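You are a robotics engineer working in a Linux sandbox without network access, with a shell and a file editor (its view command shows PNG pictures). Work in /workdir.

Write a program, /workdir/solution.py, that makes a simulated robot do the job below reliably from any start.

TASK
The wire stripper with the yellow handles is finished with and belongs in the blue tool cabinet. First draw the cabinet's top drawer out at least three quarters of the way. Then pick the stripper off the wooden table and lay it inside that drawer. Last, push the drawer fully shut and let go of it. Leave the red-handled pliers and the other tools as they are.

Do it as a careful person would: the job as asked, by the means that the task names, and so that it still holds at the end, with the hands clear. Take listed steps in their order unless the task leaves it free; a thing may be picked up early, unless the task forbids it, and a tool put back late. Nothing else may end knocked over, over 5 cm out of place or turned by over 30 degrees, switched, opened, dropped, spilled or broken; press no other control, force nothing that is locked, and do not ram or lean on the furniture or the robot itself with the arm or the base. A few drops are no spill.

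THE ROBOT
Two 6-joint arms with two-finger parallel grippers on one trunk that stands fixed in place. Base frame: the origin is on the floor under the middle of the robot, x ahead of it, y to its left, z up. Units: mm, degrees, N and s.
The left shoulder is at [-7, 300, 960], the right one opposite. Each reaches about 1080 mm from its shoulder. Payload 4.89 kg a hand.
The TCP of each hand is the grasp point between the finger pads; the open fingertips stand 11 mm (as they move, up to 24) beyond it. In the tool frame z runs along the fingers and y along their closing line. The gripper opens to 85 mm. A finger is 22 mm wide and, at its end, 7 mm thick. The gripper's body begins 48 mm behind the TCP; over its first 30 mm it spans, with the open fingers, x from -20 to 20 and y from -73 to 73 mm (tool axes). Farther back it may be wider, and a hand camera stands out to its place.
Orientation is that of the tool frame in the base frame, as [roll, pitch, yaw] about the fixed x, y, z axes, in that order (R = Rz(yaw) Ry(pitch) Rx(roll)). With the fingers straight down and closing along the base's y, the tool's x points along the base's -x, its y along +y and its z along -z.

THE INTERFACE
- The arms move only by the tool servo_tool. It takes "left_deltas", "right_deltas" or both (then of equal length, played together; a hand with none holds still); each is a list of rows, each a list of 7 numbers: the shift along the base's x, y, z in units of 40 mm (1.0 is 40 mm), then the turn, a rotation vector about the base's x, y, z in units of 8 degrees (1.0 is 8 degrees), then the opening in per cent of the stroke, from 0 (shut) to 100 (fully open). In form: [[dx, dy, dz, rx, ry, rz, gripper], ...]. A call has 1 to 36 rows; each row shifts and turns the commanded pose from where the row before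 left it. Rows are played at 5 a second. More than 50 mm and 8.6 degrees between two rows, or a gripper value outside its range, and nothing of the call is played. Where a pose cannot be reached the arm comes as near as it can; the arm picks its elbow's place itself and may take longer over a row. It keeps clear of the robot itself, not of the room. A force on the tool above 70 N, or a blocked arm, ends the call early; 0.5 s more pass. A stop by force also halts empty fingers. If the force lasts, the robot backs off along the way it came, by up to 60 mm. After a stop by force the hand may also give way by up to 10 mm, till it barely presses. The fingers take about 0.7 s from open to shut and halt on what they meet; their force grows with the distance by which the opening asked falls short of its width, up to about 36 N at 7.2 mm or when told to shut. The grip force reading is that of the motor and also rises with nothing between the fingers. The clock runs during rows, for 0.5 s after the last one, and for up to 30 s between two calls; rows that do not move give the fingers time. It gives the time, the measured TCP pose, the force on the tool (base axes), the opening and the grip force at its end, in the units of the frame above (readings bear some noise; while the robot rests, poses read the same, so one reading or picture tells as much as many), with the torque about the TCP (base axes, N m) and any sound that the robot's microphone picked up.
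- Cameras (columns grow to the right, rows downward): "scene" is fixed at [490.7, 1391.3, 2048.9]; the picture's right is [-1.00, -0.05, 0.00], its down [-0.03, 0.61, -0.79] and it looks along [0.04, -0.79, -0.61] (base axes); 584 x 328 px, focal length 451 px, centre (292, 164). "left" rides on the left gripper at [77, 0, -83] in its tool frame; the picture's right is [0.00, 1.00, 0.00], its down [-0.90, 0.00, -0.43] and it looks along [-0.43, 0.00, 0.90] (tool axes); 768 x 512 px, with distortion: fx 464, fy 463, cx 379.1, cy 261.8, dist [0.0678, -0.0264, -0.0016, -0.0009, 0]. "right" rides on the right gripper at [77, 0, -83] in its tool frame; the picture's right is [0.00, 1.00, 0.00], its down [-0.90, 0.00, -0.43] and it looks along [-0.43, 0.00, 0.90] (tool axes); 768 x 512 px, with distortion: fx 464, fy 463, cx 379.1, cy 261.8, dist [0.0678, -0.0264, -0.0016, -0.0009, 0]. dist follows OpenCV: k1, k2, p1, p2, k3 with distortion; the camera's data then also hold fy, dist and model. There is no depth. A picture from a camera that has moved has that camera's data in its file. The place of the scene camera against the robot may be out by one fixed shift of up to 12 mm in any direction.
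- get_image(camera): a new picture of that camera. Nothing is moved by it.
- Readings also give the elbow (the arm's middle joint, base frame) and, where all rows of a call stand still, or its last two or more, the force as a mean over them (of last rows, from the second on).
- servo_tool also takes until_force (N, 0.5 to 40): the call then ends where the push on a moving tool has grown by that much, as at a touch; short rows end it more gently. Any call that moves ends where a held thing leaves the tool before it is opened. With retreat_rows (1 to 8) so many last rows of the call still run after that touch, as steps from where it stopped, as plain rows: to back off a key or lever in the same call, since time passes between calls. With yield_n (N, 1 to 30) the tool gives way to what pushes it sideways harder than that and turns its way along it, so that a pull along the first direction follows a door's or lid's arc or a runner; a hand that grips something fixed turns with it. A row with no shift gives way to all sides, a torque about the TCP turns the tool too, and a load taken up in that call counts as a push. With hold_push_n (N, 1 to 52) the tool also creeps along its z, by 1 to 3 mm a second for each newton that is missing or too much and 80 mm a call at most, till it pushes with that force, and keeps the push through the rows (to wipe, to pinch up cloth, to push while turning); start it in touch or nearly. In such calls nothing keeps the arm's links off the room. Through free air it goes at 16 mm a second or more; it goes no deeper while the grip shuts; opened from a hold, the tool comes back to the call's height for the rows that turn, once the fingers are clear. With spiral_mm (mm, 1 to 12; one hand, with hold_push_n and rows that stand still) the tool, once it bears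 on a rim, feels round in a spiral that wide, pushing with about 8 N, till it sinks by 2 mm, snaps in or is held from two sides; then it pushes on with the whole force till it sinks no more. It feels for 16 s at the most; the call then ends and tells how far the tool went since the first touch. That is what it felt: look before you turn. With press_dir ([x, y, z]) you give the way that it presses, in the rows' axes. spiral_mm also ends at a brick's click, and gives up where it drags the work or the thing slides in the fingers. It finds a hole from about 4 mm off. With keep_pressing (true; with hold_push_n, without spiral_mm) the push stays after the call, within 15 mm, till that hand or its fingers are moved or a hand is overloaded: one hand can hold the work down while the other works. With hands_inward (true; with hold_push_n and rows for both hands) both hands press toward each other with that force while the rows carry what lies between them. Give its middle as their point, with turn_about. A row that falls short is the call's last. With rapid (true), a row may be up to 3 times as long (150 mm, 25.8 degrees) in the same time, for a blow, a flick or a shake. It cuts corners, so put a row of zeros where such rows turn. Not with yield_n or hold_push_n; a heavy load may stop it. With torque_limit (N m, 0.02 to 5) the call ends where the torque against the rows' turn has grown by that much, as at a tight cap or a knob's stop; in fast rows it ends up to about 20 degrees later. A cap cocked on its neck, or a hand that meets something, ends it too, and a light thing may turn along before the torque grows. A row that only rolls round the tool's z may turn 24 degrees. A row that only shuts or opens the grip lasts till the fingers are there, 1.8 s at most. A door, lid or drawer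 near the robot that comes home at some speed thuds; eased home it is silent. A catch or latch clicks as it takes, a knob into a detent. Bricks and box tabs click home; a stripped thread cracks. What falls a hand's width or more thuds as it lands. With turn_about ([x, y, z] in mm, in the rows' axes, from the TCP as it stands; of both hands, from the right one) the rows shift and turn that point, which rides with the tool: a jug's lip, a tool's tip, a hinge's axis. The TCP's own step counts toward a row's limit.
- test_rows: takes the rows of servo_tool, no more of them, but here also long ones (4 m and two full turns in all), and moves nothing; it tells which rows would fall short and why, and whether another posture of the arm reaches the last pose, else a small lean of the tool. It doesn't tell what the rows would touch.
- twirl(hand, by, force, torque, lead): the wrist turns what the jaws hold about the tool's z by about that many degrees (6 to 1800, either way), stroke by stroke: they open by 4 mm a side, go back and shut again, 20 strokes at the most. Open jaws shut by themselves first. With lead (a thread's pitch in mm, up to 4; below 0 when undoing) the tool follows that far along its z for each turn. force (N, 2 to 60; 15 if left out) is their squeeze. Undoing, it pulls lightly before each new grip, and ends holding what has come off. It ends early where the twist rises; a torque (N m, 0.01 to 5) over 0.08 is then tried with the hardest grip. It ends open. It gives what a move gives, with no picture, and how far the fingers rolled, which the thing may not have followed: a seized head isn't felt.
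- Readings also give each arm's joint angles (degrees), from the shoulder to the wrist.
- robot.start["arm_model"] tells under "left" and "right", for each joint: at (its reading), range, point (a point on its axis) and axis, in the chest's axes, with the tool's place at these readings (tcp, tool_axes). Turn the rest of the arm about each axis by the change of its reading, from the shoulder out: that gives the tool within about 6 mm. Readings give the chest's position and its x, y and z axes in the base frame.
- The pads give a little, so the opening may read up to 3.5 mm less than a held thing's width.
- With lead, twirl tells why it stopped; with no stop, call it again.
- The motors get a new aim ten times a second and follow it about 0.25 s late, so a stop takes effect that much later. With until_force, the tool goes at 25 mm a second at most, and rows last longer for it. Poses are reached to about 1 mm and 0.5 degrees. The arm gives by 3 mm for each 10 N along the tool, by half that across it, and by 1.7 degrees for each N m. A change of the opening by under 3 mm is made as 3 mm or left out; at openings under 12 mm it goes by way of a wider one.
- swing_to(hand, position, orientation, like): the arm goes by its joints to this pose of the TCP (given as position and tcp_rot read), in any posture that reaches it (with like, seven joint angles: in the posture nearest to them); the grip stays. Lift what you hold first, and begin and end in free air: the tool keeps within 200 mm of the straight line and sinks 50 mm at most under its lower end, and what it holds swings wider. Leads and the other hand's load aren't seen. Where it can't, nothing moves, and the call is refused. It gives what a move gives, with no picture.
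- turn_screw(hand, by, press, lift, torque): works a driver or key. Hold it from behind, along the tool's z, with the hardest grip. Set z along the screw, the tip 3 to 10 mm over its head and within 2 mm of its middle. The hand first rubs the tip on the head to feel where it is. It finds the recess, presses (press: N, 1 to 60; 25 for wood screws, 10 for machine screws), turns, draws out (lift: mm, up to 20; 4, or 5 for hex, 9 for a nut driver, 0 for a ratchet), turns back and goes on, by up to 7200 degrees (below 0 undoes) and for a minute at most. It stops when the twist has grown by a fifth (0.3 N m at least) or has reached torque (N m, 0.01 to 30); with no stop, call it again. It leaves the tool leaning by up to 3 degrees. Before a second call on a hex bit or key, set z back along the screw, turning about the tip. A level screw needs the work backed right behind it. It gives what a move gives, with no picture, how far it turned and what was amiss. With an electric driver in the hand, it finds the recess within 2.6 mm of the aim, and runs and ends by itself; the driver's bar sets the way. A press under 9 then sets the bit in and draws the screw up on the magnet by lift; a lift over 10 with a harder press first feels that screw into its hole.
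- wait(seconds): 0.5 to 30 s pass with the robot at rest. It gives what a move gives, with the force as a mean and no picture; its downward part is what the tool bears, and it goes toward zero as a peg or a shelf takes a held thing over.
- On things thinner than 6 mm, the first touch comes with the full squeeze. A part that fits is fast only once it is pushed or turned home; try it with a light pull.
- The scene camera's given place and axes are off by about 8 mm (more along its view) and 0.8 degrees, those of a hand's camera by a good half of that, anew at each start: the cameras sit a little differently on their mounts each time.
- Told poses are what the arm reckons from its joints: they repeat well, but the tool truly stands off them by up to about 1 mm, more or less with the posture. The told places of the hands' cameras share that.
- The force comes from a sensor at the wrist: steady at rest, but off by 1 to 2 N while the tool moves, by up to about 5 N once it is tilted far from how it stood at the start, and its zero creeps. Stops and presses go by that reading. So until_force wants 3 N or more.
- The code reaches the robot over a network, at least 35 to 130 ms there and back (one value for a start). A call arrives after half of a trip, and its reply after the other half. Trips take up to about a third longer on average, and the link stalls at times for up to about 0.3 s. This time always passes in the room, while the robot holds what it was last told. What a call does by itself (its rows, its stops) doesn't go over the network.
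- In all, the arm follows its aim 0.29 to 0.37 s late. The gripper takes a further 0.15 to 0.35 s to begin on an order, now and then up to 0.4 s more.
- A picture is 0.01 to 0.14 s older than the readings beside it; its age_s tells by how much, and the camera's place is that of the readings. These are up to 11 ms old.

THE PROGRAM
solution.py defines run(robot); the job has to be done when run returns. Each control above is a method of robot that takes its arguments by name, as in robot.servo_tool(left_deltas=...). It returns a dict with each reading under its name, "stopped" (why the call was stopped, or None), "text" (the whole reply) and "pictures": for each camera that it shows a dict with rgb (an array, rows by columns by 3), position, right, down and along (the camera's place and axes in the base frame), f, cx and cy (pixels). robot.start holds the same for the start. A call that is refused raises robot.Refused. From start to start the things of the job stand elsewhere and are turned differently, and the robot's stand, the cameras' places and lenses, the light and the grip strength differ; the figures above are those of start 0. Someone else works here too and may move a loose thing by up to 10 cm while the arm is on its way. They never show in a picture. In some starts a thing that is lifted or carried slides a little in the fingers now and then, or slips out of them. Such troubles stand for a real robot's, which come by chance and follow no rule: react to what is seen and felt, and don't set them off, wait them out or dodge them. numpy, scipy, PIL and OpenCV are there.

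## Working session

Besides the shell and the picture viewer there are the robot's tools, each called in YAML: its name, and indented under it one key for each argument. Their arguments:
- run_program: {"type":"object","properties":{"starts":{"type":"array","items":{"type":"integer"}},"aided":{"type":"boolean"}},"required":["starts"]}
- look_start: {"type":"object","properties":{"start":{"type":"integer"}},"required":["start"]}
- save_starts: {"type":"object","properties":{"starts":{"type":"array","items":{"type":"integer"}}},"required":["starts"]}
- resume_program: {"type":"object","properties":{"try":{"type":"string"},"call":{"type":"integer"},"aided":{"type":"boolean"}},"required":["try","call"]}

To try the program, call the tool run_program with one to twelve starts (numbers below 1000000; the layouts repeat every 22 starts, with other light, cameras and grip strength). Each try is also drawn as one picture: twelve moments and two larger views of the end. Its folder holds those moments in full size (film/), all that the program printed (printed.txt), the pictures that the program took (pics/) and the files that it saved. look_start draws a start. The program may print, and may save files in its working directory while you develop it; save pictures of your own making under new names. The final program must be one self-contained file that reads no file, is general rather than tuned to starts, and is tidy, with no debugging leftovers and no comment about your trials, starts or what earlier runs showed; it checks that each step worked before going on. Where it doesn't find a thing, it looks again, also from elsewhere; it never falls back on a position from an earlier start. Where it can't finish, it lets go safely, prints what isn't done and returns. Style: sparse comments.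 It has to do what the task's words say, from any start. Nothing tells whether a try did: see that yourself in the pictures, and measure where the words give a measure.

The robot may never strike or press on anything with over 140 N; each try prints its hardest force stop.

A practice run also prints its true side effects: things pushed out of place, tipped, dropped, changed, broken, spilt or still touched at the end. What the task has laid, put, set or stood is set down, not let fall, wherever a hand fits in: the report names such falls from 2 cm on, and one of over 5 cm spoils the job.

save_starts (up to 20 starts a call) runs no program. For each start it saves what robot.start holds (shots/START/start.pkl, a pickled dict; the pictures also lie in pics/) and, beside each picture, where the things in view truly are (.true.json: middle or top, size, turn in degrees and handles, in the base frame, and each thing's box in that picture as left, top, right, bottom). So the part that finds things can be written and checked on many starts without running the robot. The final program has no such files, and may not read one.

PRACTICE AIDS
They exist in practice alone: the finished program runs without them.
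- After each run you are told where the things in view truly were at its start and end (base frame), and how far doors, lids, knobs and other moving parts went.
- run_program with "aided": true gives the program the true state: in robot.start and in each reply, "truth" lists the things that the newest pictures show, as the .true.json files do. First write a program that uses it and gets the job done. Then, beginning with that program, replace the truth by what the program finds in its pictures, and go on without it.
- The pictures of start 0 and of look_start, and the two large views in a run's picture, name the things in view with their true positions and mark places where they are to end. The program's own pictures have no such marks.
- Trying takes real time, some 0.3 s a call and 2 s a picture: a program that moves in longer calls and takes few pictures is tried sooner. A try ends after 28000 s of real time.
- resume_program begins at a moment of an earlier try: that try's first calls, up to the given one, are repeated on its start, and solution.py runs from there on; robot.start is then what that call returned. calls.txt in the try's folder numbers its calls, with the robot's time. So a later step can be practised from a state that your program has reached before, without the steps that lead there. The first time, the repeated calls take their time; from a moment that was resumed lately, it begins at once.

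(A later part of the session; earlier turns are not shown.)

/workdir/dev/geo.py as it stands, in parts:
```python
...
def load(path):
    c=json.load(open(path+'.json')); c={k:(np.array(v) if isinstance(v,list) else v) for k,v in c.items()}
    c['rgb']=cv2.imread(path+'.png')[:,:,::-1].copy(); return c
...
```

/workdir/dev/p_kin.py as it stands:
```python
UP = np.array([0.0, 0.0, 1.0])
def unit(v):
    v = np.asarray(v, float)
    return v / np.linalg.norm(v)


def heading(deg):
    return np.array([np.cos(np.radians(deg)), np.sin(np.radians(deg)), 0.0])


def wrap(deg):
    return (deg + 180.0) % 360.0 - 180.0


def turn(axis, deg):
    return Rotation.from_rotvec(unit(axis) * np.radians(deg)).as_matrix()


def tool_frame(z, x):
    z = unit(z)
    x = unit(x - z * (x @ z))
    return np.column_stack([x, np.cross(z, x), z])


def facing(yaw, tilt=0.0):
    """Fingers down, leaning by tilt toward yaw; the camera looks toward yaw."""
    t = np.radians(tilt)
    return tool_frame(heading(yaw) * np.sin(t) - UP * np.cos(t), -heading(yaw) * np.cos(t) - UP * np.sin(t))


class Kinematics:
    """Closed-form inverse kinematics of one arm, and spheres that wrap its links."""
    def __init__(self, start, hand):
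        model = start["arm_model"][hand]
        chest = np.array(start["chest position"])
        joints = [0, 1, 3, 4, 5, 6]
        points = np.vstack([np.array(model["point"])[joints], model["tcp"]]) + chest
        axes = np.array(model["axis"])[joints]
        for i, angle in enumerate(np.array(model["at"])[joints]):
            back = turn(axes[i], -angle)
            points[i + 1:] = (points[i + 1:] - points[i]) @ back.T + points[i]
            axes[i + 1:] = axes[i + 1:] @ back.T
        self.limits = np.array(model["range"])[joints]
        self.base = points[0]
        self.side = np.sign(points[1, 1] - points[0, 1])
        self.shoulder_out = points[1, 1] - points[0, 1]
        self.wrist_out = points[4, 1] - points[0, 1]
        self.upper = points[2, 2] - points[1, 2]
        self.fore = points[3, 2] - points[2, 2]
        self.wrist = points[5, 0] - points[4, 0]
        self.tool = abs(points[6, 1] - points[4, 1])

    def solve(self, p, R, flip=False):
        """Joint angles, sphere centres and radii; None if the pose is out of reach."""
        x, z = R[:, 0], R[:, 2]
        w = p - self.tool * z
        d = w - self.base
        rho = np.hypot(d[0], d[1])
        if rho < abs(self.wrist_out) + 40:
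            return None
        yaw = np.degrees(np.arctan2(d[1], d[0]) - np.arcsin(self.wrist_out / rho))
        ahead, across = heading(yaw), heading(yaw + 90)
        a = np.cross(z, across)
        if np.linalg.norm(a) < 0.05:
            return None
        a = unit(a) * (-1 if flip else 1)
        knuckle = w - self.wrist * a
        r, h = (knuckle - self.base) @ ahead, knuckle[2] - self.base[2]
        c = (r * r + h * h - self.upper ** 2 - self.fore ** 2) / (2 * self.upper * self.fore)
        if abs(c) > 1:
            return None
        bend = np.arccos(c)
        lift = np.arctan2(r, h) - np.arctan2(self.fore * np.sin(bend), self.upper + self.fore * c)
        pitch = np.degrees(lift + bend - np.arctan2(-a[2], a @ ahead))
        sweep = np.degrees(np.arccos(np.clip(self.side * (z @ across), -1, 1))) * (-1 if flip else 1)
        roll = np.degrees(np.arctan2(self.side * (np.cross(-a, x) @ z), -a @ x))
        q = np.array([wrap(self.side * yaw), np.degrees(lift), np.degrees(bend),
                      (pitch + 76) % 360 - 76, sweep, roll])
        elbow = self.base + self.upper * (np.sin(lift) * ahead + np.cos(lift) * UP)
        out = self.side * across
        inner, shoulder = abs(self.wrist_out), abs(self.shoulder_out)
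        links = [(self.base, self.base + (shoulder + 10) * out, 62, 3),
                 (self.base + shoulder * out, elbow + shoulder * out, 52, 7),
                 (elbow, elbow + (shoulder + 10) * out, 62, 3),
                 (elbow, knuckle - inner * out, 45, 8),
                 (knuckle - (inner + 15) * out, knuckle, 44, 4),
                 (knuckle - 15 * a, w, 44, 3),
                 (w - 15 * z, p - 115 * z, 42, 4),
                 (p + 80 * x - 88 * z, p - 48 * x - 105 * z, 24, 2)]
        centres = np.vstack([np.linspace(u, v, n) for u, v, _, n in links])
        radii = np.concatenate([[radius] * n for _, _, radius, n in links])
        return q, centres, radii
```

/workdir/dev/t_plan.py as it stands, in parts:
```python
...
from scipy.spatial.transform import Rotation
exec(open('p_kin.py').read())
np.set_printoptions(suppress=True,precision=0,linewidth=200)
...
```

View /workdir/dev/m.png

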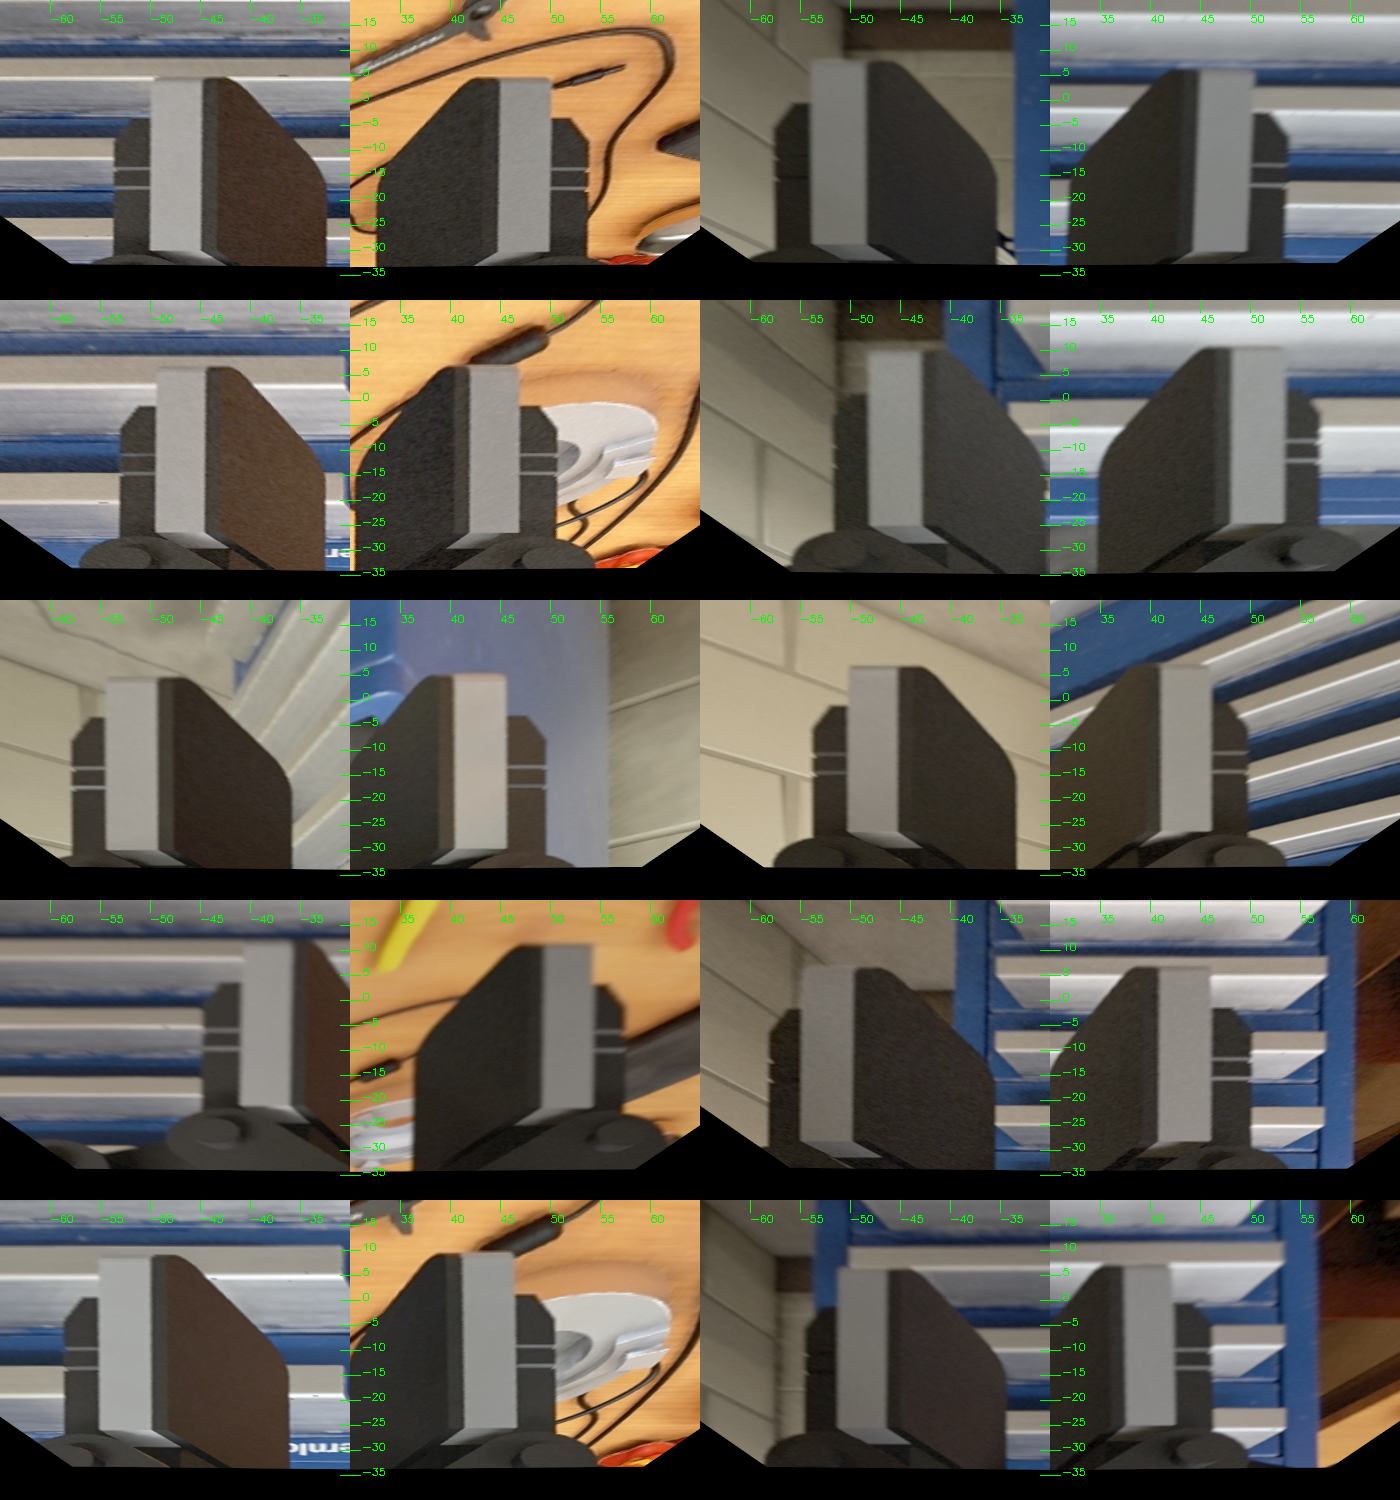

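```bash
cd /workdir/dev; cat > p_head.py <<'E'
"""Put the yellow-handled wire stripper away in the top drawer of the blue tool cabinet."""
from itertools import product

import cv2
import numpy as np
from scipy.optimize import minimize
from scipy.spatial.transform import Rotation

# Cabinet, in mm from the floor under the middle of the pulls' lips: inward, leftward, up.
FRONT, DEPTH, HALF_WIDTH, BOTTOM, TOP = 33.0, 490.0, 343.0, 130.0, 975.0
PULL_TOPS = (320.0, 553.0, 646.5, 740.0, 833.5, 927.0)
PULL_HALF, LIP = 290.0, 23.0
RIM = 10.0

E
cat > p_cam.py <<'E'

class View:
    """A picture without lens distortion, and the camera that took it."""

    def __init__(self, picture, shift=(0.0, 0.0, 0.0)):
        self.K = np.array([[picture["f"], 0, picture["cx"]],
                           [0, picture.get("fy", picture["f"]), picture["cy"]], [0, 0, 1.0]])
        rgb = np.ascontiguousarray(picture["rgb"])
        if picture.get("dist") is not None:
            rgb = cv2.undistort(rgb, self.K, np.array(picture["dist"], float))
        self.rgb = rgb.astype(np.float32)
        self.axes = np.array([picture["right"], picture["down"], picture["along"]], float)
        self.position = np.array(picture["position"], float) + np.asarray(shift) @ self.axes

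    def project(self, points):
        q = (points - self.position) @ self.axes.T
        return q[..., :2] / np.maximum(q[..., 2:], 20.0) * np.diag(self.K)[:2] + self.K[:2, 2]

    def rays(self, pixels):
        flat = (np.asarray(pixels, float) - self.K[:2, 2]) / np.diag(self.K)[:2]
        return flat @ self.axes[:2] + self.axes[2]

    def on_level(self, pixels, z):
        rays = self.rays(pixels)
        return self.position + rays * (z - self.position[2]) / np.minimum(rays[..., 2:], -1e-3)

    def sample(self, points, image=None):
        """Pixel values at a grid of places; zero outside the picture."""
        uv = self.project(points).astype(np.float32)
        return cv2.remap(self.rgb if image is None else image, uv[..., 0], uv[..., 1], cv2.INTER_LINEAR)


def mount_error(view, tcp, R):
    """Shift of a hand camera, in its own axes, from where the grey sides of the open fingers show."""
    side, middle, tip, heel = 11.0, 46.75, 7.3, -27.5
    ys, zs = np.arange(-70, 70, 0.1), np.arange(-36, 18, 0.2)
    Z, Y = np.meshgrid(zs, ys, indexing="ij")
    grey = np.log(view.sample(tcp + np.stack([np.full_like(Y, side), Y, Z], -1) @ R.T).mean(2) + 10)
    profile = grey[(zs > -19) & (zs < -7)].mean(0)
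    rise = np.roll(profile, -4) - np.roll(profile, 4)
    strip = np.roll(rise, 25) - np.roll(rise, -26)
    columns = [np.argmax(np.where(abs(ys - s * middle) < 11, strip, -9)) for s in (-1, 1)]
    scale = (ys[columns[1]] - ys[columns[0]]) / (2 * middle)
    if strip[columns].min() < 0.5 or abs(scale - 1) > 0.13:
        return np.zeros(3)
    ends = np.zeros(len(zs))
    length = round((tip - heel) * scale / 0.2)
    for column, s in zip(columns, (-1, 1)):
        pad = grey[:, column - s * 40 - 8:column - s * 40 + 8].mean(1)
        metal = grey[:, column - 12:column + 12].mean(1)
        ends += np.clip(np.roll(pad, -3) - np.roll(pad, 3), 0, 0.8)
        ends += np.roll(np.clip(np.roll(metal, -2) - np.roll(metal, 2), 0, 0.4), length)
    seen_tip = zs[np.argmax(np.where(abs(zs - tip) < 8, ends, -9))]
    x, y, z = R.T @ (view.position - tcp)
    error = np.array([(x - side) * (1 / scale - 1), -y - (ys[columns].mean() - y) / scale,
                      tip - z - (seen_tip - z) / scale])
    return view.axes @ R @ error


def box_corners(x0, x1, y0, y1, z0, z1):
    return list(product((x0, x1), (y0, y1), (z0, z1)))


class Cabinet:
    def __init__(self, x, y, yaw):
        self.origin, self.yaw = np.array([x, y, 0.0]), yaw
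        self.axes = np.column_stack([heading(yaw), heading(yaw + 90), UP])
        self.inward = self.axes[:, 0]

    def to_base(self, points):
        return self.origin + np.asarray(points, float) @ self.axes.T

    def to_local(self, points):
        return (points - self.origin) @ self.axes

    def blue_parts(self, view, shape, scale, slide=0.0):
        """The pixels of a view, reduced by scale, that would show blue paint."""
        top = PULL_TOPS[-1]
        parts = [(box_corners(0, FRONT, -PULL_HALF, PULL_HALF, z - LIP, z), 0) for z in PULL_TOPS[:-1]]
        if slide > 0:
            parts += [(box_corners(FRONT - slide, FRONT, -302, 302, DRAWER_FLOOR, top - 8), 0),
                      (box_corners(FRONT - slide, WALL - slide, -316, 316, top - 1, top), 1),
                      (box_corners(FRONT - slide, FRONT - slide, -316, 316, top - 90, top), 1)]
        parts.append((box_corners(-slide, -slide, -PULL_HALF, PULL_HALF, top - LIP, top), 0))
        parts.append((box_corners(-slide, FRONT - slide, -PULL_HALF, PULL_HALF, top - 3, top), 0))
        body = [(box_corners(FRONT, DEPTH, -HALF_WIDTH, HALF_WIDTH, BOTTOM, TOP), 1),
                (box_corners(FRONT + RIM, DEPTH - RIM, RIM - HALF_WIDTH, HALF_WIDTH - RIM, TOP, TOP), 0)]
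        parts = body + parts if self.to_local(view.position)[0] < FRONT else parts + body
        pixels = (view.project(self.to_base([corners for corners, _ in parts])) + 0.5) * scale - 0.5
        mask = np.zeros(shape, np.uint8)
        for corners, (_, paint) in zip(np.round(pixels * 16).astype(np.int32), parts):
            cv2.fillConvexPoly(mask, cv2.convexHull(corners), paint, cv2.LINE_8, 4)
        return mask


def blue_evidence(view, scale):
    """1 for blue, below 0 for another colour, 0 where it is too dark to tell."""
    rgb = cv2.GaussianBlur(view.rgb, (0, 0), 0.7)
    blue = np.clip(((rgb[..., 2] - rgb[..., 0]) / (rgb[..., 2] + rgb[..., 0] + 8) - 0.22) / 0.18, 0, 1)
    lit = np.clip((rgb.max(2) - 20) / 40, 0, 1)
    return cv2.resize(blue - 0.6 * (1 - blue) * lit, None, fx=scale, fy=scale, interpolation=cv2.INTER_AREA)


def blue_match(cabinet, views, evidence, scale, slide=0.0):
    return sum(float((cabinet.blue_parts(v, e.shape, scale, slide) * e).sum()) for v, e in zip(views, evidence))


def rough_cabinets(views, evidence, scale):
    """Poses on a grid at which most rays through blue pixels meet the cabinet's body."""
    origins, rays = [], []
    for view, e in zip(views, evidence):
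        pixels = np.argwhere(e > 0.7)[:, ::-1]
        pixels = pixels[::len(pixels) // 80 + 1]
        rays.append(view.rays((pixels + 0.5) / scale - 0.5))
        origins.append(np.tile(view.position, (len(pixels), 1)))
    origins, rays = np.vstack(origins), np.vstack(rays)
    places = np.array(list(product(range(0, 1250, 30), range(-1000, 1001, 30), [0])), float)
    low, high = np.array([FRONT - 20, -HALF_WIDTH - 20, BOTTOM]), np.array([DEPTH + 20, HALF_WIDTH + 20, TOP])
    poses, hits = [], []
    for yaw in np.arange(-105, 106, 7.5):
        cabinet = Cabinet(0, 0, yaw)
        near = places[places @ cabinet.inward > 350]
        start = cabinet.to_local(origins)[None] - cabinet.to_local(near)[:, None]
        along = rays @ cabinet.axes + 1e-9
        a, b = (low - start) / along, (high - start) / along
        enter = np.minimum(a, b).max(2)
        entry = start + enter[..., None] * along
        on_mat = (entry[..., 2] > TOP - 1) & (entry > low + 60)[..., :2].all(2) & (entry < high - 60)[..., :2].all(2)
        hits.append(((enter < np.maximum(a, b).min(2)) & (enter > 0) & ~on_mat).sum(1))
        poses.append(np.column_stack([near[:, :2], np.full(len(near), yaw)]))
    return np.vstack(poses)[np.argsort(-np.concatenate(hits))[:400]]


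def fit_cabinet(views):
    """The cabinet whose blue parts match the views best, and the share of blue that it explains."""
    def refine(pose, scale, step):
        def cost(p):
            return -blue_match(Cabinet(*p), views, evidence[scale], scale)
        simplex = np.vstack([pose, pose + np.diag([step, step, step / 6])])
        return minimize(cost, pose, method="Nelder-Mead",
                        options=dict(initial_simplex=simplex, xatol=step / 60, fatol=np.inf, maxfev=150))

    evidence = {scale: [blue_evidence(view, scale) for view in views] for scale in (0.25, 1.0)}
    total = sum(e.clip(0).sum() for e in evidence[1.0])
    if total < 2000:
        return None, 0.0
    poses = sorted(rough_cabinets(views, evidence[0.25], 0.25),
                   key=lambda p: -blue_match(Cabinet(*p), views, evidence[0.25], 0.25))
    best = min((refine(pose, 0.25, 25) for pose in poses[:12]), key=lambda fit: fit.fun)
    for step in (10, 4):
        best = refine(best.x, 1.0, step)
    return Cabinet(*best.x), -best.fun / total
E
cat > t_common.py <<'E'
import pickle,json,sys,time
for p in ['p_head','p_kin','p_cam']: exec(open(f'/workdir/dev/{p}.py').read())
np.set_printoptions(suppress=True,precision=1,linewidth=200)
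def start(s): return pickle.load(open(f'/workdir/shots/{s}/start.pkl','rb'))
def truth(s):
    return {o['name']:o for c in ['scene','left','right'] for o in json.load(open(f'/workdir/shots/{s}/pics/000_{c}.true.json'))['things']}
def true_cab(s):
    a=truth(s)['top tool cabinet drawer']; yaw=np.degrees(np.arctan2(-a['axis'][1],-a['axis'][0]))
    o=np.array(a['handles'][0])-2*heading(yaw); return np.array([o[0],o[1],yaw])
def pose(st,h): return np.array(st[h+'_position']),Rotation.from_euler('xyz',st[h+'_tcp_rot'],degrees=True).as_matrix()
def views(s):
    st=start(s); out=[View(st['pictures']['scene'])]
    for h in['left','right']:
        out.append(View(st['pictures'][h],mount_error(View(st['pictures'][h]),*pose(st,h))))
    return out
E
python3 -c "
from t_common import *
E=[]
for s in range(40):
    st=start(s)
    for h in ['left','right']:
        v=View(st['pictures'][h]);p,R=pose(st,h)
        E.append(R.T@v.axes.T@mount_error(v,p,R))
E=np.array(E);print(E.reshape(-1,12));print(E.mean(0),E.std(0))
ims=[]
for s in [0,8,12,19]:
    v=views(s)[2]; c=Cabinet(*true_cab(s))
    Z,Y=np.meshgrid(np.arange(1050,0,-1.),np.arange(-380,-140,1.),indexing='ij')
    for e in [0,33]:
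        im=(255*(v.sample(c.to_base(np.stack([np.full_like(Z,e),Y,Z],-1)))[:,:,::-1]/255)**.6).astype(np.uint8).copy()
        for z in range(0,1050,50): cv2.line(im,(0,1050-z),(20,1050-z),(0,255,0)); cv2.putText(im,str(z),(0,1050-z),0,.4,(0,255,0))
        ims.append(im)
cv2.imwrite('m.png',np.hstack(ims))
"
```

```text
[[  4.4  -3.7  -6.9   1.4   5.    0.6   0.7   1.7  -3.7  -1.2   0.9  -5.3]
 [  3.1  -1.1  -3.7   1.3  -2.8   5.5  -1.    0.    4.4  -3.4   2.    5.8]
 [ -5.3  -1.7   3.7   2.1  -2.5  -7.5  -1.    4.4   3.6   1.6   2.2  -1.5]
 [ -6.6   4.9  10.5   8.1   5.8  -9.5   4.   -2.8  -0.2   2.4  -4.2  -2.3]
 [ -0.2  -0.9  -4.6  -1.5   3.5   7.1  -1.2   0.8   0.1  -3.8   2.1   5.3]
 [ -4.6  -3.7   1.2  -6.    1.4   1.2  -2.6  -0.5   3.7   4.2   0.2  -8.5]
 [  3.7  -0.9  -1.8   4.    2.4  -5.9   1.4   1.4  -1.9  -1.9  -2.5  -0.6]
 [  2.4  -6.9  -7.8  -1.6   4.4   2.7  -2.1   4.2   1.    3.5   4.7  -4. ]
 [ -5.   -3.8   4.9  -2.2   2.   -4.   -6.1   0.2   6.8   4.    0.7  -5.5]
 [ -1.4   6.   -2.3   5.4  -0.4  -5.3  -0.6   3.7   2.5  -3.1  -1.7  -0.7]
 [ -3.5   1.6   7.3   1.4   3.6   5.7  -0.6   0.   -0.    2.5   1.6  -3.5]
 [ -3.8  -1.6  -2.2   2.4   1.4   1.8  -5.2   0.1   7.9   2.3  -1.   -1.4]
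 [ -0.7   2.    7.    0.1   4.   -0.9   2.    1.   -4.6  -1.1   2.   -2.7]
 [ -2.7   6.2   6.5  -5.2  -1.2   5.6  -4.1   2.   -1.7  -5.   -0.7   3.3]
 [  0.    0.    0.    1.9  -3.7  -7.2   2.1   1.9  -3.4   1.   -2.7  -0.1]
 [ -0.6   2.6   2.4  -3.5  -1.9   5.2  -0.6  -2.6  -2.4  -0.1   3.6   3.9]
 [  2.6   7.5  -4.3   2.    2.   -9.7   1.4   3.4   1.5  -4.3   5.7   4.3]
 [  1.7   5.9   3.5   1.2  -1.8   0.5   7.8  -0.9 -10.1  -2.1   3.2   3.8]
 [  5.2  -3.2  -4.9   3.8   3.7  -2.2  -3.2  -1.5   7.7   1.4  -2.7  -0.8]
 [ -2.2   5.1   2.5   3.1   1.7 -12.4   3.5   7.9   1.6   3.   -5.7   1.2]]
[-0.   0.9 -0.2] [3.3 3.1 4.9]
```

View /workdir/dev/m.png

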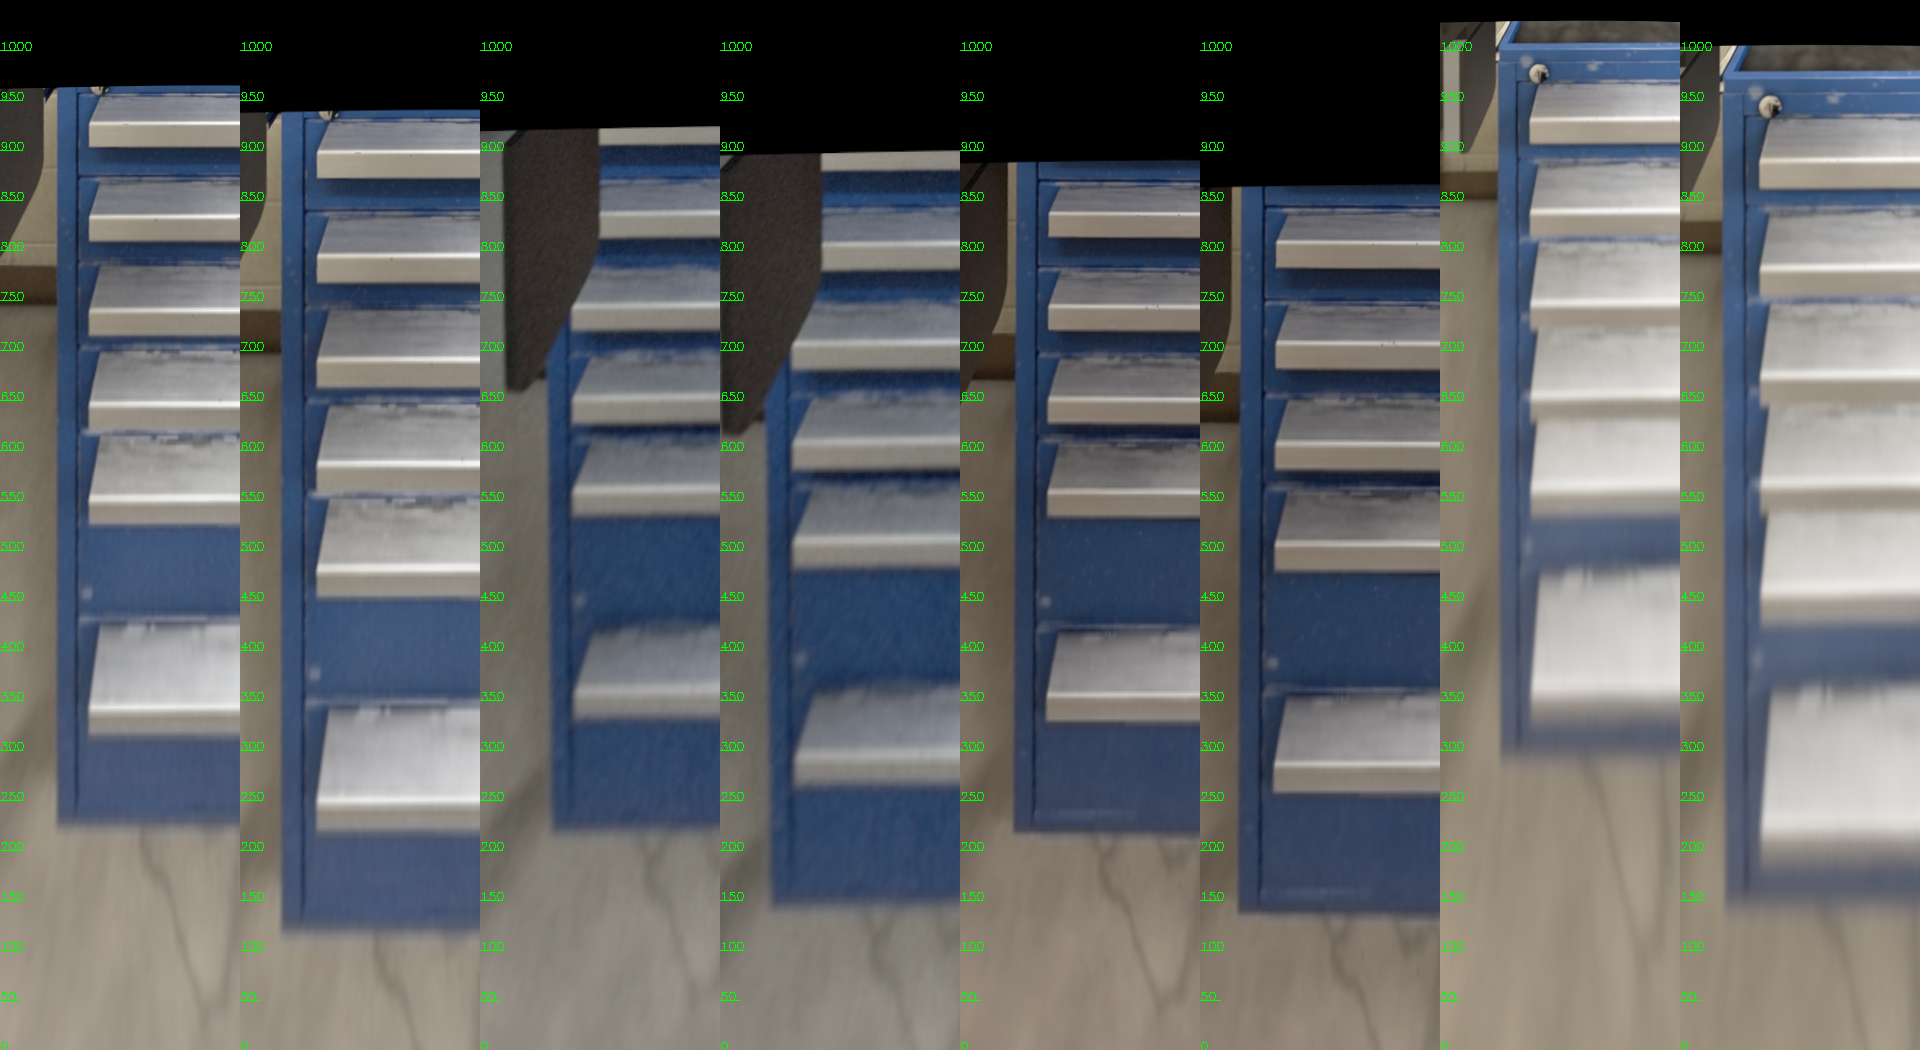

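```bash
cd /workdir/dev; sed -i 's/33.0, 490.0, 343.0, 130.0, 975.0/33.0, 490.0, 340.0, 133.0, 977.0/; s/(320.0, 553.0/(350.0, 553.0/' p_head.py; python3 -c "
from t_common import *
import geo,glob
st=start(0); sh=mount_error(View(st['pictures']['left']),*pose(st,'left'))
fs=sorted(glob.glob('../runs/005_start0/pics/*_left.png'))[1:5]
for f,(u,v) in zip(fs,[(271,551),(1116-840,557),(283,1509-960),(1114-840,1531-960)]):
    c=geo.load(f[:-4]); P=np.array([830-v/4,350-u/4,768.])
    a,b=View(c),View(c,sh)
    print(P,b.on_level(a.project(P),770.))
st=start(28)
for s in range(40):
    t=time.time(); V=views(s); c,q=fit_cabinet(V); T=true_cab(s); tc=Cabinet(*T)
    print(s,tc.to_local(c.origin)[:2],round(c.yaw-T[2],2),round(q,2),round(time.time()-t,1))
cv2.imwrite('m.png',start(28)['pictures']['left']['rgb'][:,:,::-1])
"
```

```text
[692.2 282.2 768. ] [690.2 279.4 770. ]
[690.8 281.  768. ] [689.8 278.5 770. ]
[692.8 279.2 768. ] [690.2 279.  770. ]
[687.2 281.5 768. ] [690.2 278.6 770. ]
0 [0.3 0.3] -0.11 0.76 1.7
1 [ 0.6 -4.1] 0.06 0.63 1.8
2 [  7.2 -10.1] 0.14 0.69 1.3
3 [-4.1  4.3] -0.79 0.77 1.8
4 [-0.7 -4.5] -0.98 0.69 1.6
5 [-2.1  0.7] -0.73 0.57 1.6
6 [ 1.9 -2.8] -0.09 0.7 1.7
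7 [ 0.5 -3.7] -0.39 0.76 1.7
8 [ 2.8 -1.1] -0.17 0.79 1.7
9 [ 5.9 -2.5] 0.44 0.73 1.5
10 [ 0.8 -0.2] -0.25 0.78 1.7
11 [ 2.7 -2.8] -0.09 0.66 1.7
12 [5.1 0.2] -0.03 0.84 1.7
13 [-1.3 -0.6] -0.39 0.65 1.6
14 [2.1 3.6] 0.09 0.84 1.4
15 [ 4.3 -2.4] 0.45 0.71 1.7
16 [ 0.2 -3.3] 0.32 0.72 1.6
17 [ 3.4 -4.7] 0.05 0.75 1.6
18 [ 4.7 -1.9] -0.97 0.42 1.6
19 [2.9 0.8] 0.15 0.63 1.3
20 [-3.9 -0.8] 1.44 0.61 1.4
21 [-0.3 -1.7] -0.02 0.55 1.7
22 [ 2.1 -2.3] 0.27 0.71 1.3
23 [ 0.3 -1.7] -0.46 0.66 1.7
24 [ 3.7 -2.8] -0.3 0.61 1.6
25 [ 0.1 -5.3] -0.17 0.7 1.6
26 [-8.3  0.8] -0.58 0.78 1.7
27 [ 0.6 -1.2] -0.07 0.72 1.5
28 [ 0.2 -4.8] 0.47 0.62 1.3
29 [ 1.8 -0.2] -0.08 0.73 1.7
30 [-1.2 -4.3] 0.54 0.61 1.7
31 [ 2.8 -5.3] -0.11 0.71 1.8
32 [-1.2 -1.7] -0.34 0.73 1.7
33 [ 5.9 -3.2] 0.63 0.74 1.3
34 [4.2 1.3] -0.39 0.65 1.7
35 [-0.8 -0.7] -0.11 0.6 1.6
36 [4.9 2.4] 0.02 0.44 1.7
37 [ 1.  -1.9] 0.37 0.72 1.6
38 [-2.2 -0.8] -0.48 0.74 1.7
39 [ 3.2 -2.8] 0.18 0.58 1.7
```

View /workdir/dev/m.png

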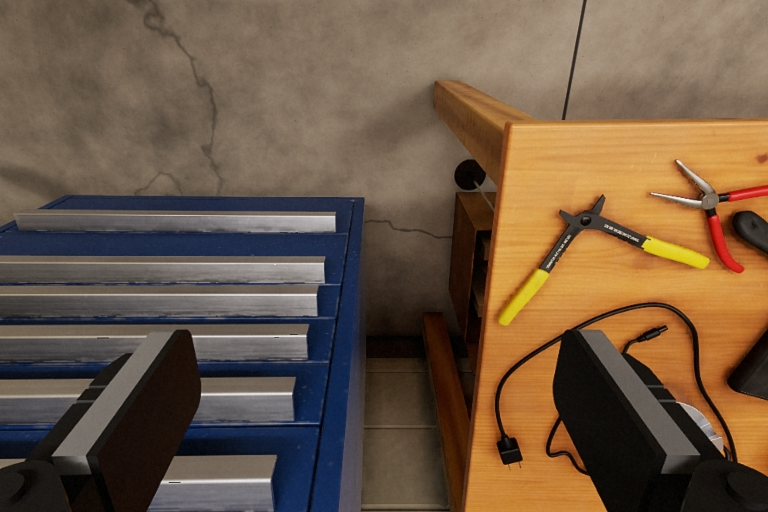

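```bash
cd /workdir/dev; python3 - <<'E'
s=open('p_cam.py').read()
s=s.replace("abs(ys - s * middle) < 11","abs(ys - s * middle) < 16").replace("abs(scale - 1) > 0.13","abs(scale - 1) > 0.25").replace("abs(zs - tip) < 8","abs(zs - tip) < 11").replace("np.arange(-36, 18, 0.2)","np.arange(-40, 22, 0.2)")
open('p_cam.py','w').write(s)
s=open('p_kin.py').read()
i=s.index("    def solve(")
s=s[:i]+'''    def solve(self, p, R, flip=False):
        """Joint angles for a tool pose, with the wrist over or flipped; None if out of reach."""
        x, z = R[:, 0], R[:, 2]
        d = p - self.tool * z - self.base
        rho = np.hypot(d[0], d[1])
        if rho < self.wrist_out + 40:
            return None
        yaw = np.degrees(np.arctan2(d[1], d[0]) - self.side * np.arcsin(self.wrist_out / rho))
        ahead, across = heading(yaw), heading(yaw + 90)
        sign = -1 if flip else 1
        a = sign * np.cross(z, across)
        if np.linalg.norm(a) < 0.05:
            return None
        a = unit(a)
        r, h = (d - self.wrist * a) @ ahead, d[2] - self.wrist * a[2]
        c = (r * r + h * h - self.upper ** 2 - self.fore ** 2) / (2 * self.upper * self.fore)
        if abs(c) > 1:
            return None
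        bend = np.arccos(c)
        lift = np.arctan2(r, h) - np.arctan2(self.fore * np.sin(bend), self.upper + self.fore * c)
        pitch = np.degrees(lift + bend - np.arctan2(-a[2], a @ ahead))
        sweep = sign * np.arccos(np.clip(self.side * (z @ across), -1, 1))
        roll = np.arctan2(self.side * (np.cross(x, a) @ z), -a @ x)
        return np.array([wrap(self.side * yaw), np.degrees(lift), np.degrees(bend),
                         (pitch + 76) % 360 - 76, np.degrees(sweep), np.degrees(roll)])

    def slack(self, q):
        """Degrees left to a joint's end, a folded or straight elbow, or a straight wrist."""
        return min((q - self.limits[:, 0]).min(), (self.limits[:, 1] - q).min(),
                   157 - q[2], q[2] - 15, abs(q[4]) - 10)

    def spheres(self, q):
        """Centres and radii, from the shoulder to the hand's camera."""
        ahead, across = heading(self.side * q[0]), heading(self.side * q[0] + 90)
        out = self.side * across
        lift, fore, pitch, sweep, roll = np.radians([q[1], q[1] + q[2], q[1] + q[2] - q[3], q[4], self.side * q[5]])
        elbow = self.base + self.upper * (np.sin(lift) * ahead + np.cos(lift) * UP)
        fore_end = elbow + self.fore * (np.sin(fore) * ahead + np.cos(fore) * UP)
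        knuckle = fore_end + self.wrist_out * out
        a = np.cos(pitch) * ahead - np.sin(pitch) * UP
        w = knuckle + self.wrist * a
        z = np.cos(sweep) * out + np.sin(sweep) * np.cross(across, a)
        x = -np.cos(roll) * a - np.sin(roll) * np.cross(z, a)
        p = w + self.tool * z
        housing = (self.shoulder_out + 10) * out
        links = [(self.base, self.base + housing, 62, 3),
                 (self.base + self.shoulder_out * out, elbow + self.shoulder_out * out, 52, 7),
                 (elbow, elbow + housing, 62, 3),
                 (elbow, fore_end, 45, 8),
                 (fore_end - 15 * out, knuckle, 44, 4),
                 (knuckle - 15 * a, w, 44, 3),
                 (w - 15 * z, p - 115 * z, 42, 4),
                 (p + 80 * x - 88 * z, p - 48 * x - 105 * z, 24, 2)]
        return (np.vstack([np.linspace(u, v, n) for u, v, _, n in links]),
                np.concatenate([[radius] * n for _, _, radius, n in links]))


def gap_to_box(spheres, low, high):
    centres, radii = spheres
    d = np.maximum(np.array(low) - centres, centres - np.array(high))
    return (np.linalg.norm(d.clip(0), axis=1) + d.max(1).clip(None, 0) - radii).min()


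def gap_between(a, b):
    return (np.linalg.norm(a[0][:, None] - b[0], axis=2) - a[1][:, None] - b[1]).min()


def gap_to_robot(spheres, other_arm):
    centres, radii = spheres
    head = np.vstack([np.linspace([-56, 0, 800], [-35, 0, 1450], 18), [-10, 0, 1560]]), np.array([32] * 18 + [110])
    return min(gap_to_box((centres[3:], radii[3:]), [-115, -560, 0], [185, 560, 800]),
               gap_between(spheres, head), gap_between(spheres, other_arm),
               gap_between((centres[25:], radii[25:]), (centres[:10], radii[:10])))
'''
s=s.replace("self.shoulder_out = points[1, 1] - points[0, 1]","self.shoulder_out = abs(points[1, 1] - points[0, 1])").replace("self.wrist_out = points[4, 1] - points[0, 1]","self.wrist_out = abs(points[4, 1] - points[0, 1])")
open('p_kin.py','w').write(s)
E
cat >> p_head.py <<'E'
TRAVEL, WALL, INSIDE_HALF, DRAWER_FLOOR = 375.0, 52.0, 298.0, 852.0
PULL_Z, DRAW = PULL_TOPS[-1] - LIP / 2, 315.0
TABLE_TOP = 760.0
STROKE = 85.0


E
cat > p_arm.py <<'E'


class Trouble(Exception):
    """A step did not work."""


def eased(distance, step):
    """Shares of a way, one a row, that gather speed and lose it again."""
    rows = 1
    while True:
        speeds = np.minimum(np.minimum(np.arange(rows) + 0.7, np.arange(rows)[::-1] + 0.7) / 3, 1)
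        if speeds.sum() * step >= distance:
            return np.cumsum(speeds) / speeds.sum()
        rows += 1


class Arm:
    def __init__(self, robot, hand, readings):
        self.robot, self.hand, self.readings = robot, hand, readings
        self.kin = Kinematics(robot.start, hand)
        self.opening = 100.0
        self.shift = mount_error(View(robot.start["pictures"][hand]), self.p, self.R)
        self.rest = np.array([370.0, -self.kin.side * 500, 1300.0]), facing(0)

    def read(self, name):
        return np.array(self.readings[f"{self.hand}_{name}"], float)

    @property
    def p(self):
        return self.read("position")

    @property
    def R(self):
        return Rotation.from_euler("xyz", self.read("tcp_rot"), degrees=True).as_matrix()

    @property
    def q(self):
        return np.delete(self.read("joint angles"), 2)

    @property
    def gap(self):
        return float(self.read("finger_gap"))

    def look(self):
        return View(self.robot.get_image(camera=self.hand)["pictures"][self.hand], self.shift)

    def play(self, shifts, turns=None, **options):
        """Plays rows of shifts (mm) and turns (degrees); returns why they stopped, or None."""
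        turns = np.zeros_like(shifts) if turns is None else turns
        rows = np.column_stack([shifts / 40, turns / 8, np.full(len(shifts), self.opening)]).tolist()
        for i in range(0, len(rows), 36):
            reply = self.robot.servo_tool(**{f"{self.hand}_deltas": rows[i:i + 36]}, **options)
            self.readings.update(reply)
            LOG(self, options, reply)
            if reply["stopped"]:
                return reply["stopped"]
        return None

    def slide(self, way, step, **options):
        """Shifts the commanded pose, so that it also serves in contact."""
        shares = np.diff(eased(np.linalg.norm(way), step), prepend=0)
        return self.play(np.outer(shares, way), **options)

    def feel(self, way, force, step=4.0):
        rows = int(np.linalg.norm(way) / step) + 1
        return self.play(np.tile(way / rows, (rows, 1)), until_force=force)

    def grip(self, width):
        self.opening = float(np.clip(100 * width / STROKE, 0, 100))
        return self.play(np.zeros((4, 3)))

    def route(self, p, R, step):
        """Poses along a straight line, rolling the way round that the wrist allows."""
        p0, R0 = self.p, self.R
        lean = Rotation.align_vectors([R[:, 2]], [R0[:, 2]])[0]
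        x, y, _ = (lean.as_matrix() @ R0).T @ R[:, 0]
        short = np.arctan2(y, x)
        for roll in (short, short - np.copysign(2 * np.pi, short)):
            angle = np.degrees(np.hypot(roll, lean.magnitude()))
            shares = eased(max(np.linalg.norm(p - p0), angle * step / min(8.0, step / 3)), step)
            poses = [(p0 + t * (p - p0), Rotation.from_rotvec(t * lean.as_rotvec()) * Rotation.from_matrix(R0)
                      * Rotation.from_rotvec(t * roll * UP)) for t in [0, *shares]]
            qs = [self.kin.solve(at, turned.as_matrix(), self.q[4] < 0) for at, turned in poses]
            if all(q is not None and self.kin.slack(q) > -1 for q in qs[1:]) and qs[0] is not None:
                if np.abs(np.diff(qs, axis=0)).max() < 60:
                    return poses
        raise Trouble(f"the {self.hand} hand has no straight way to {np.round(p)}")

    def go(self, p, R=None, step=45.0):
        poses = self.route(np.asarray(p, float), self.R if R is None else R, step)
        turns = [(b * a.inv()).as_rotvec(degrees=True) for (_, a), (_, b) in zip(poses, poses[1:])]
        stopped = self.play(np.diff([at for at, _ in poses], axis=0), np.array(turns))
        if stopped or np.linalg.norm(self.p - p) > 8:
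            raise Trouble(f"the {self.hand} hand did not get to {np.round(p)}: {stopped}")

    def rise(self, z, step=45.0):
        if self.p[2] < z - 5:
            self.go([*self.p[:2], z], step=step)

    def swing(self, p, R, flip):
        q = self.kin.solve(p, R, flip)
        if q is None:
            return False
        try:
            reply = self.robot.swing_to(hand=self.hand, position=p.tolist(), like=np.insert(q, 2, 0).tolist(),
                                        orientation=Rotation.from_matrix(R).as_euler("xyz", degrees=True).tolist())
        except self.robot.Refused as e:
            print('REFUSED', e)
            return False
        self.readings.update(reply)
        LOG(self, 'swing', reply)
        return not reply["stopped"] and np.linalg.norm(self.p - p) < 8 and (self.q[4] < 0) == flip
E
cat > p_job1.py <<'E'


class Job:
    def __init__(self, robot):
        self.robot = robot
        readings = dict(robot.start)
        self.left, self.right = Arm(robot, "left", readings), Arm(robot, "right", readings)
        self.cabinet = None
        self.slide = 0.0
        self.puller = self.pull_grip = self.pull_R = None

    def room(self, arm, p, R, flip=False, slide=None):
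        """Least clearance in mm of an arm at a pose, with joint slack counted in; the other arm rests."""
        q = arm.kin.solve(p, R, flip)
        if q is None:
            return -np.inf
        other = self.right if arm is self.left else self.left
        spheres = arm.kin.spheres(q)
        local = self.cabinet.to_local(spheres[0]), spheres[1]
        slide = self.slide if slide is None else slide
        return min(3 * arm.kin.slack(q), gap_to_robot(spheres, other.kin.spheres(other.kin.solve(*other.rest))),
                   2 * gap_to_box(local, [0, -HALF_WIDTH, 0], [DEPTH, HALF_WIDTH, TOP]),
                   2 * gap_to_box(local, [-slide, -320, DRAWER_FLOOR - 20], [0, 320, PULL_TOPS[-1]]))

    def park(self, arm):
        if arm.q[4] > 0:
            arm.rise(1200)
            arm.go(*arm.rest)
            return
        for height in (1200, 1280):
            arm.rise(height)
            for lower in (0, 80):
                if arm.swing(arm.rest[0] - lower * UP, arm.rest[1], False):
                    return
        raise Trouble(f"the {arm.hand} arm cannot turn its wrist back")

    def view_pose(self, arm, target, distance, yaw):
        """A free pose whose camera sees the target from that far, above the fingers in the picture."""
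        for tilt, skew in sorted(product((0, 10, 20, 30), range(-60, 61, 20)), key=lambda c: 3 * c[0] + abs(c[1])):
            R = facing(yaw + skew, tilt)
            p = target - R @ (distance * unit([-0.25, 0, 1]) + CAMERA)
            if self.room(arm, p, R) > 30:
                return p, R
        raise Trouble(f"the {arm.hand} hand cannot look at {np.round(target)}")

    def look_at(self, target, distance, yaw):
        arm = self.left
        p, R = self.view_pose(arm, target, distance, yaw)
        arm.rise(min(p[2], TOP + 60))
        if arm.p[2] > p[2] + 100:
            arm.go([*p[:2], arm.p[2] - 80], R)
        arm.go(p, R)
        return arm.look()

    def find_cabinet(self):
        pictures = self.robot.start["pictures"]
        views = [View(pictures["scene"])] + [View(pictures[a.hand], a.shift) for a in (self.left, self.right)]
        self.cabinet, share = fit_cabinet(views)
        print('cab', self.cabinet.origin, self.cabinet.yaw, share)
        self.park(self.right)
        for yaw in (0, 45, -45):
            if share > 0.3:
                break
            self.left.rise(1250)
            self.left.go([450, 150, 1250], facing(yaw, 15))
            views.append(self.left.look())
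            self.cabinet, share = fit_cabinet(views)
        if share <= 0.3:
            raise Trouble("the cabinet was not found")
        views.append(self.look_at(self.cabinet.to_base([0, 120, PULL_Z]), 430, self.cabinet.yaw))
        self.cabinet, share = fit_cabinet(views)
        print('cab', self.cabinet.origin, self.cabinet.yaw, share)
        self.park(self.left)

    def plan_pull(self):
        """The arm, the place along the pull and the level hand that leave most room all the way out."""
        def score(plan):
            arm, along, skew, side = plan
            R = self.level_hand(skew, side)
            worst = np.inf
            for inward, slide in ((8, 0), (-DRAW - 40, DRAW), (8 - DRAW, DRAW), (8 - DRAW / 2, DRAW / 2), (-55, 0)):
                worst = min(worst, self.room(arm, self.cabinet.to_base([inward, along, PULL_Z]), R, True, slide))
                if worst < 0:
                    return worst
            for inward in (-55, -DRAW - 40):
                worst = min(worst, 2 * self.room(arm, self.cabinet.to_base([inward, along, 1200]), R, True))
            return min(worst, 70) - 0.5 * abs(skew) - 0.02 * abs(along)

        best = max(product((self.right, self.left), range(-240, 241, 60), range(-30, 31, 10), (1, -1)), key=score)
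        print('plan', best[0].hand, best[1:], score(best))
        if score(best) < -10:
            raise Trouble("no arm can draw the drawer out")
        self.puller, along, skew, side = best
        self.pull_grip = self.cabinet.to_base([8, along, PULL_Z])
        self.pull_R = self.level_hand(skew, side)

    def level_hand(self, skew, side):
        return tool_frame(heading(self.cabinet.yaw + skew), side * heading(self.cabinet.yaw + skew + 90))

    def face_pull(self, back):
        """Brings the open hand before the pull, that far from where it will grip."""
        arm = self.puller
        before = self.pull_grip - (self.slide + back) * self.cabinet.inward
        arm.opening = 65.0
        if not any(arm.swing(np.array([*before[:2], z]), self.pull_R, True) for z in (1200, 1280, 1130)):
            raise Trouble("the arm cannot turn its wrist toward the drawer")
        arm.go(before, self.pull_R)

    def clamp_pull(self):
        arm = self.puller
        arm.grip(0)
        arm.play(np.zeros((3, 3)), yield_n=4)
        return abs(arm.gap - LIP) < 5

    def leave_pull(self):
        arm = self.puller
        arm.grip(55)
        arm.go(arm.p - 48 * self.cabinet.inward, step=20)
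        self.park(arm)

    def open_drawer(self):
        arm, inward = self.puller, self.cabinet.inward
        self.face_pull(60)
        if not arm.feel(85 * inward, 5):
            raise Trouble("the fingers did not meet the drawer's front")
        reach = max((arm.p + arm.R @ [x, 0, 20] - self.cabinet.origin) @ inward for x in (-9, 9))
        print('touch', reach - FRONT)
        if abs(reach - FRONT) > 18:
            raise Trouble("the drawer's front is not where it was seen")
        self.cabinet.origin += (reach - FRONT) * inward
        arm.slide(-6 * inward, 6)
        if not self.clamp_pull():
            raise Trouble("the fingers did not close on the pull")
        self.pull_grip = arm.p
        arm.slide(-25 * inward, 4, yield_n=6)
        arm.slide((25 - DRAW) * inward, 16, yield_n=6)
        way = self.pull_grip - arm.p
        self.slide = float(way @ inward)
        print('pulled', way, np.degrees(np.arctan2(way[1], way[0])))
        self.leave_pull()

    def shut_drawer(self):
        arm, inward = self.puller, self.cabinet.inward
        self.face_pull(48)
        arm.go(self.pull_grip - self.slide * inward, self.pull_R, step=12)
        if not self.clamp_pull():
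            raise Trouble("the fingers did not close on the pull")
        arm.slide((self.slide - 25) * inward, 16, yield_n=6)
        arm.feel(40 * inward, 28, 2.5)
        self.slide = float((self.pull_grip - arm.p) @ inward)
        print('shut', self.slide)
        self.leave_pull()
E
sed -i 's/^STROKE = 85.0/STROKE = 85.0\nCAMERA = np.array([77.0, 0.0, -83.0])/' p_head.py
cat > p_log.py <<'E'


def LOG(arm, options, reply):
    print(f"t{reply['time']} {arm.hand[0]} {np.round(arm.p, 1).tolist()} {arm.read('tcp_rot').tolist()} F{arm.read('contact_force').tolist()} g{arm.gap} q{arm.q.round().astype(int).tolist()} {options or ''} {reply['stopped'] or ''}",
          *[l for l in reply['text'].split('\n') if not l.startswith(('left', 'right', 'time', 'chest', 'stopped'))])
E
cat > p_run.py <<'E'


def run(robot):
    job = Job(robot)
    job.find_cabinet()
    job.plan_pull()
    job.open_drawer()
    c = job.cabinet
    job.look_at(c.to_base([150 - job.slide, 130, DRAWER_FLOOR]), 340, c.yaw)
    job.look_at(c.to_base([-70, 530, TABLE_TOP]), 380, c.yaw)
    job.park(job.left)
    job.shut_drawer()
    job.look_at(c.to_base([0, 120, PULL_Z]), 430, c.yaw)
E
cat p_head.py p_kin.py p_cam.py p_arm.py p_job1.py p_log.py p_run.py > ../solution.py
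python3 -c "
from t_common import *
st=start(28);v=View(st['pictures']['left']);p,R=pose(st,'left');print(R.T@v.axes.T@mount_error(v,p,R))
for h in ['left','right']:
    k=Kinematics(st,h);p,R=pose(st,h);R=R@turn([1,2,3],40);q=k.solve(p,R);c,r=k.spheres(q);print(q,(c[-2]-p)@R)
v=views(0)[2];print(v.on_level(np.array([[170,290],[120,90.]]),0))
"
```

```text
[-12.4  -3.5  15.6]
[ 19.6  27.   61.3  67.4  78.6 -15.1] [ 80.  -0. -88.]
[-13.1   6.3  81.1  65.6  99.2  21.2] [ 80.   0. -88.]
[[ 1091.8 -1111.1     0. ]
 [  541.3 -1124.      0. ]]
```

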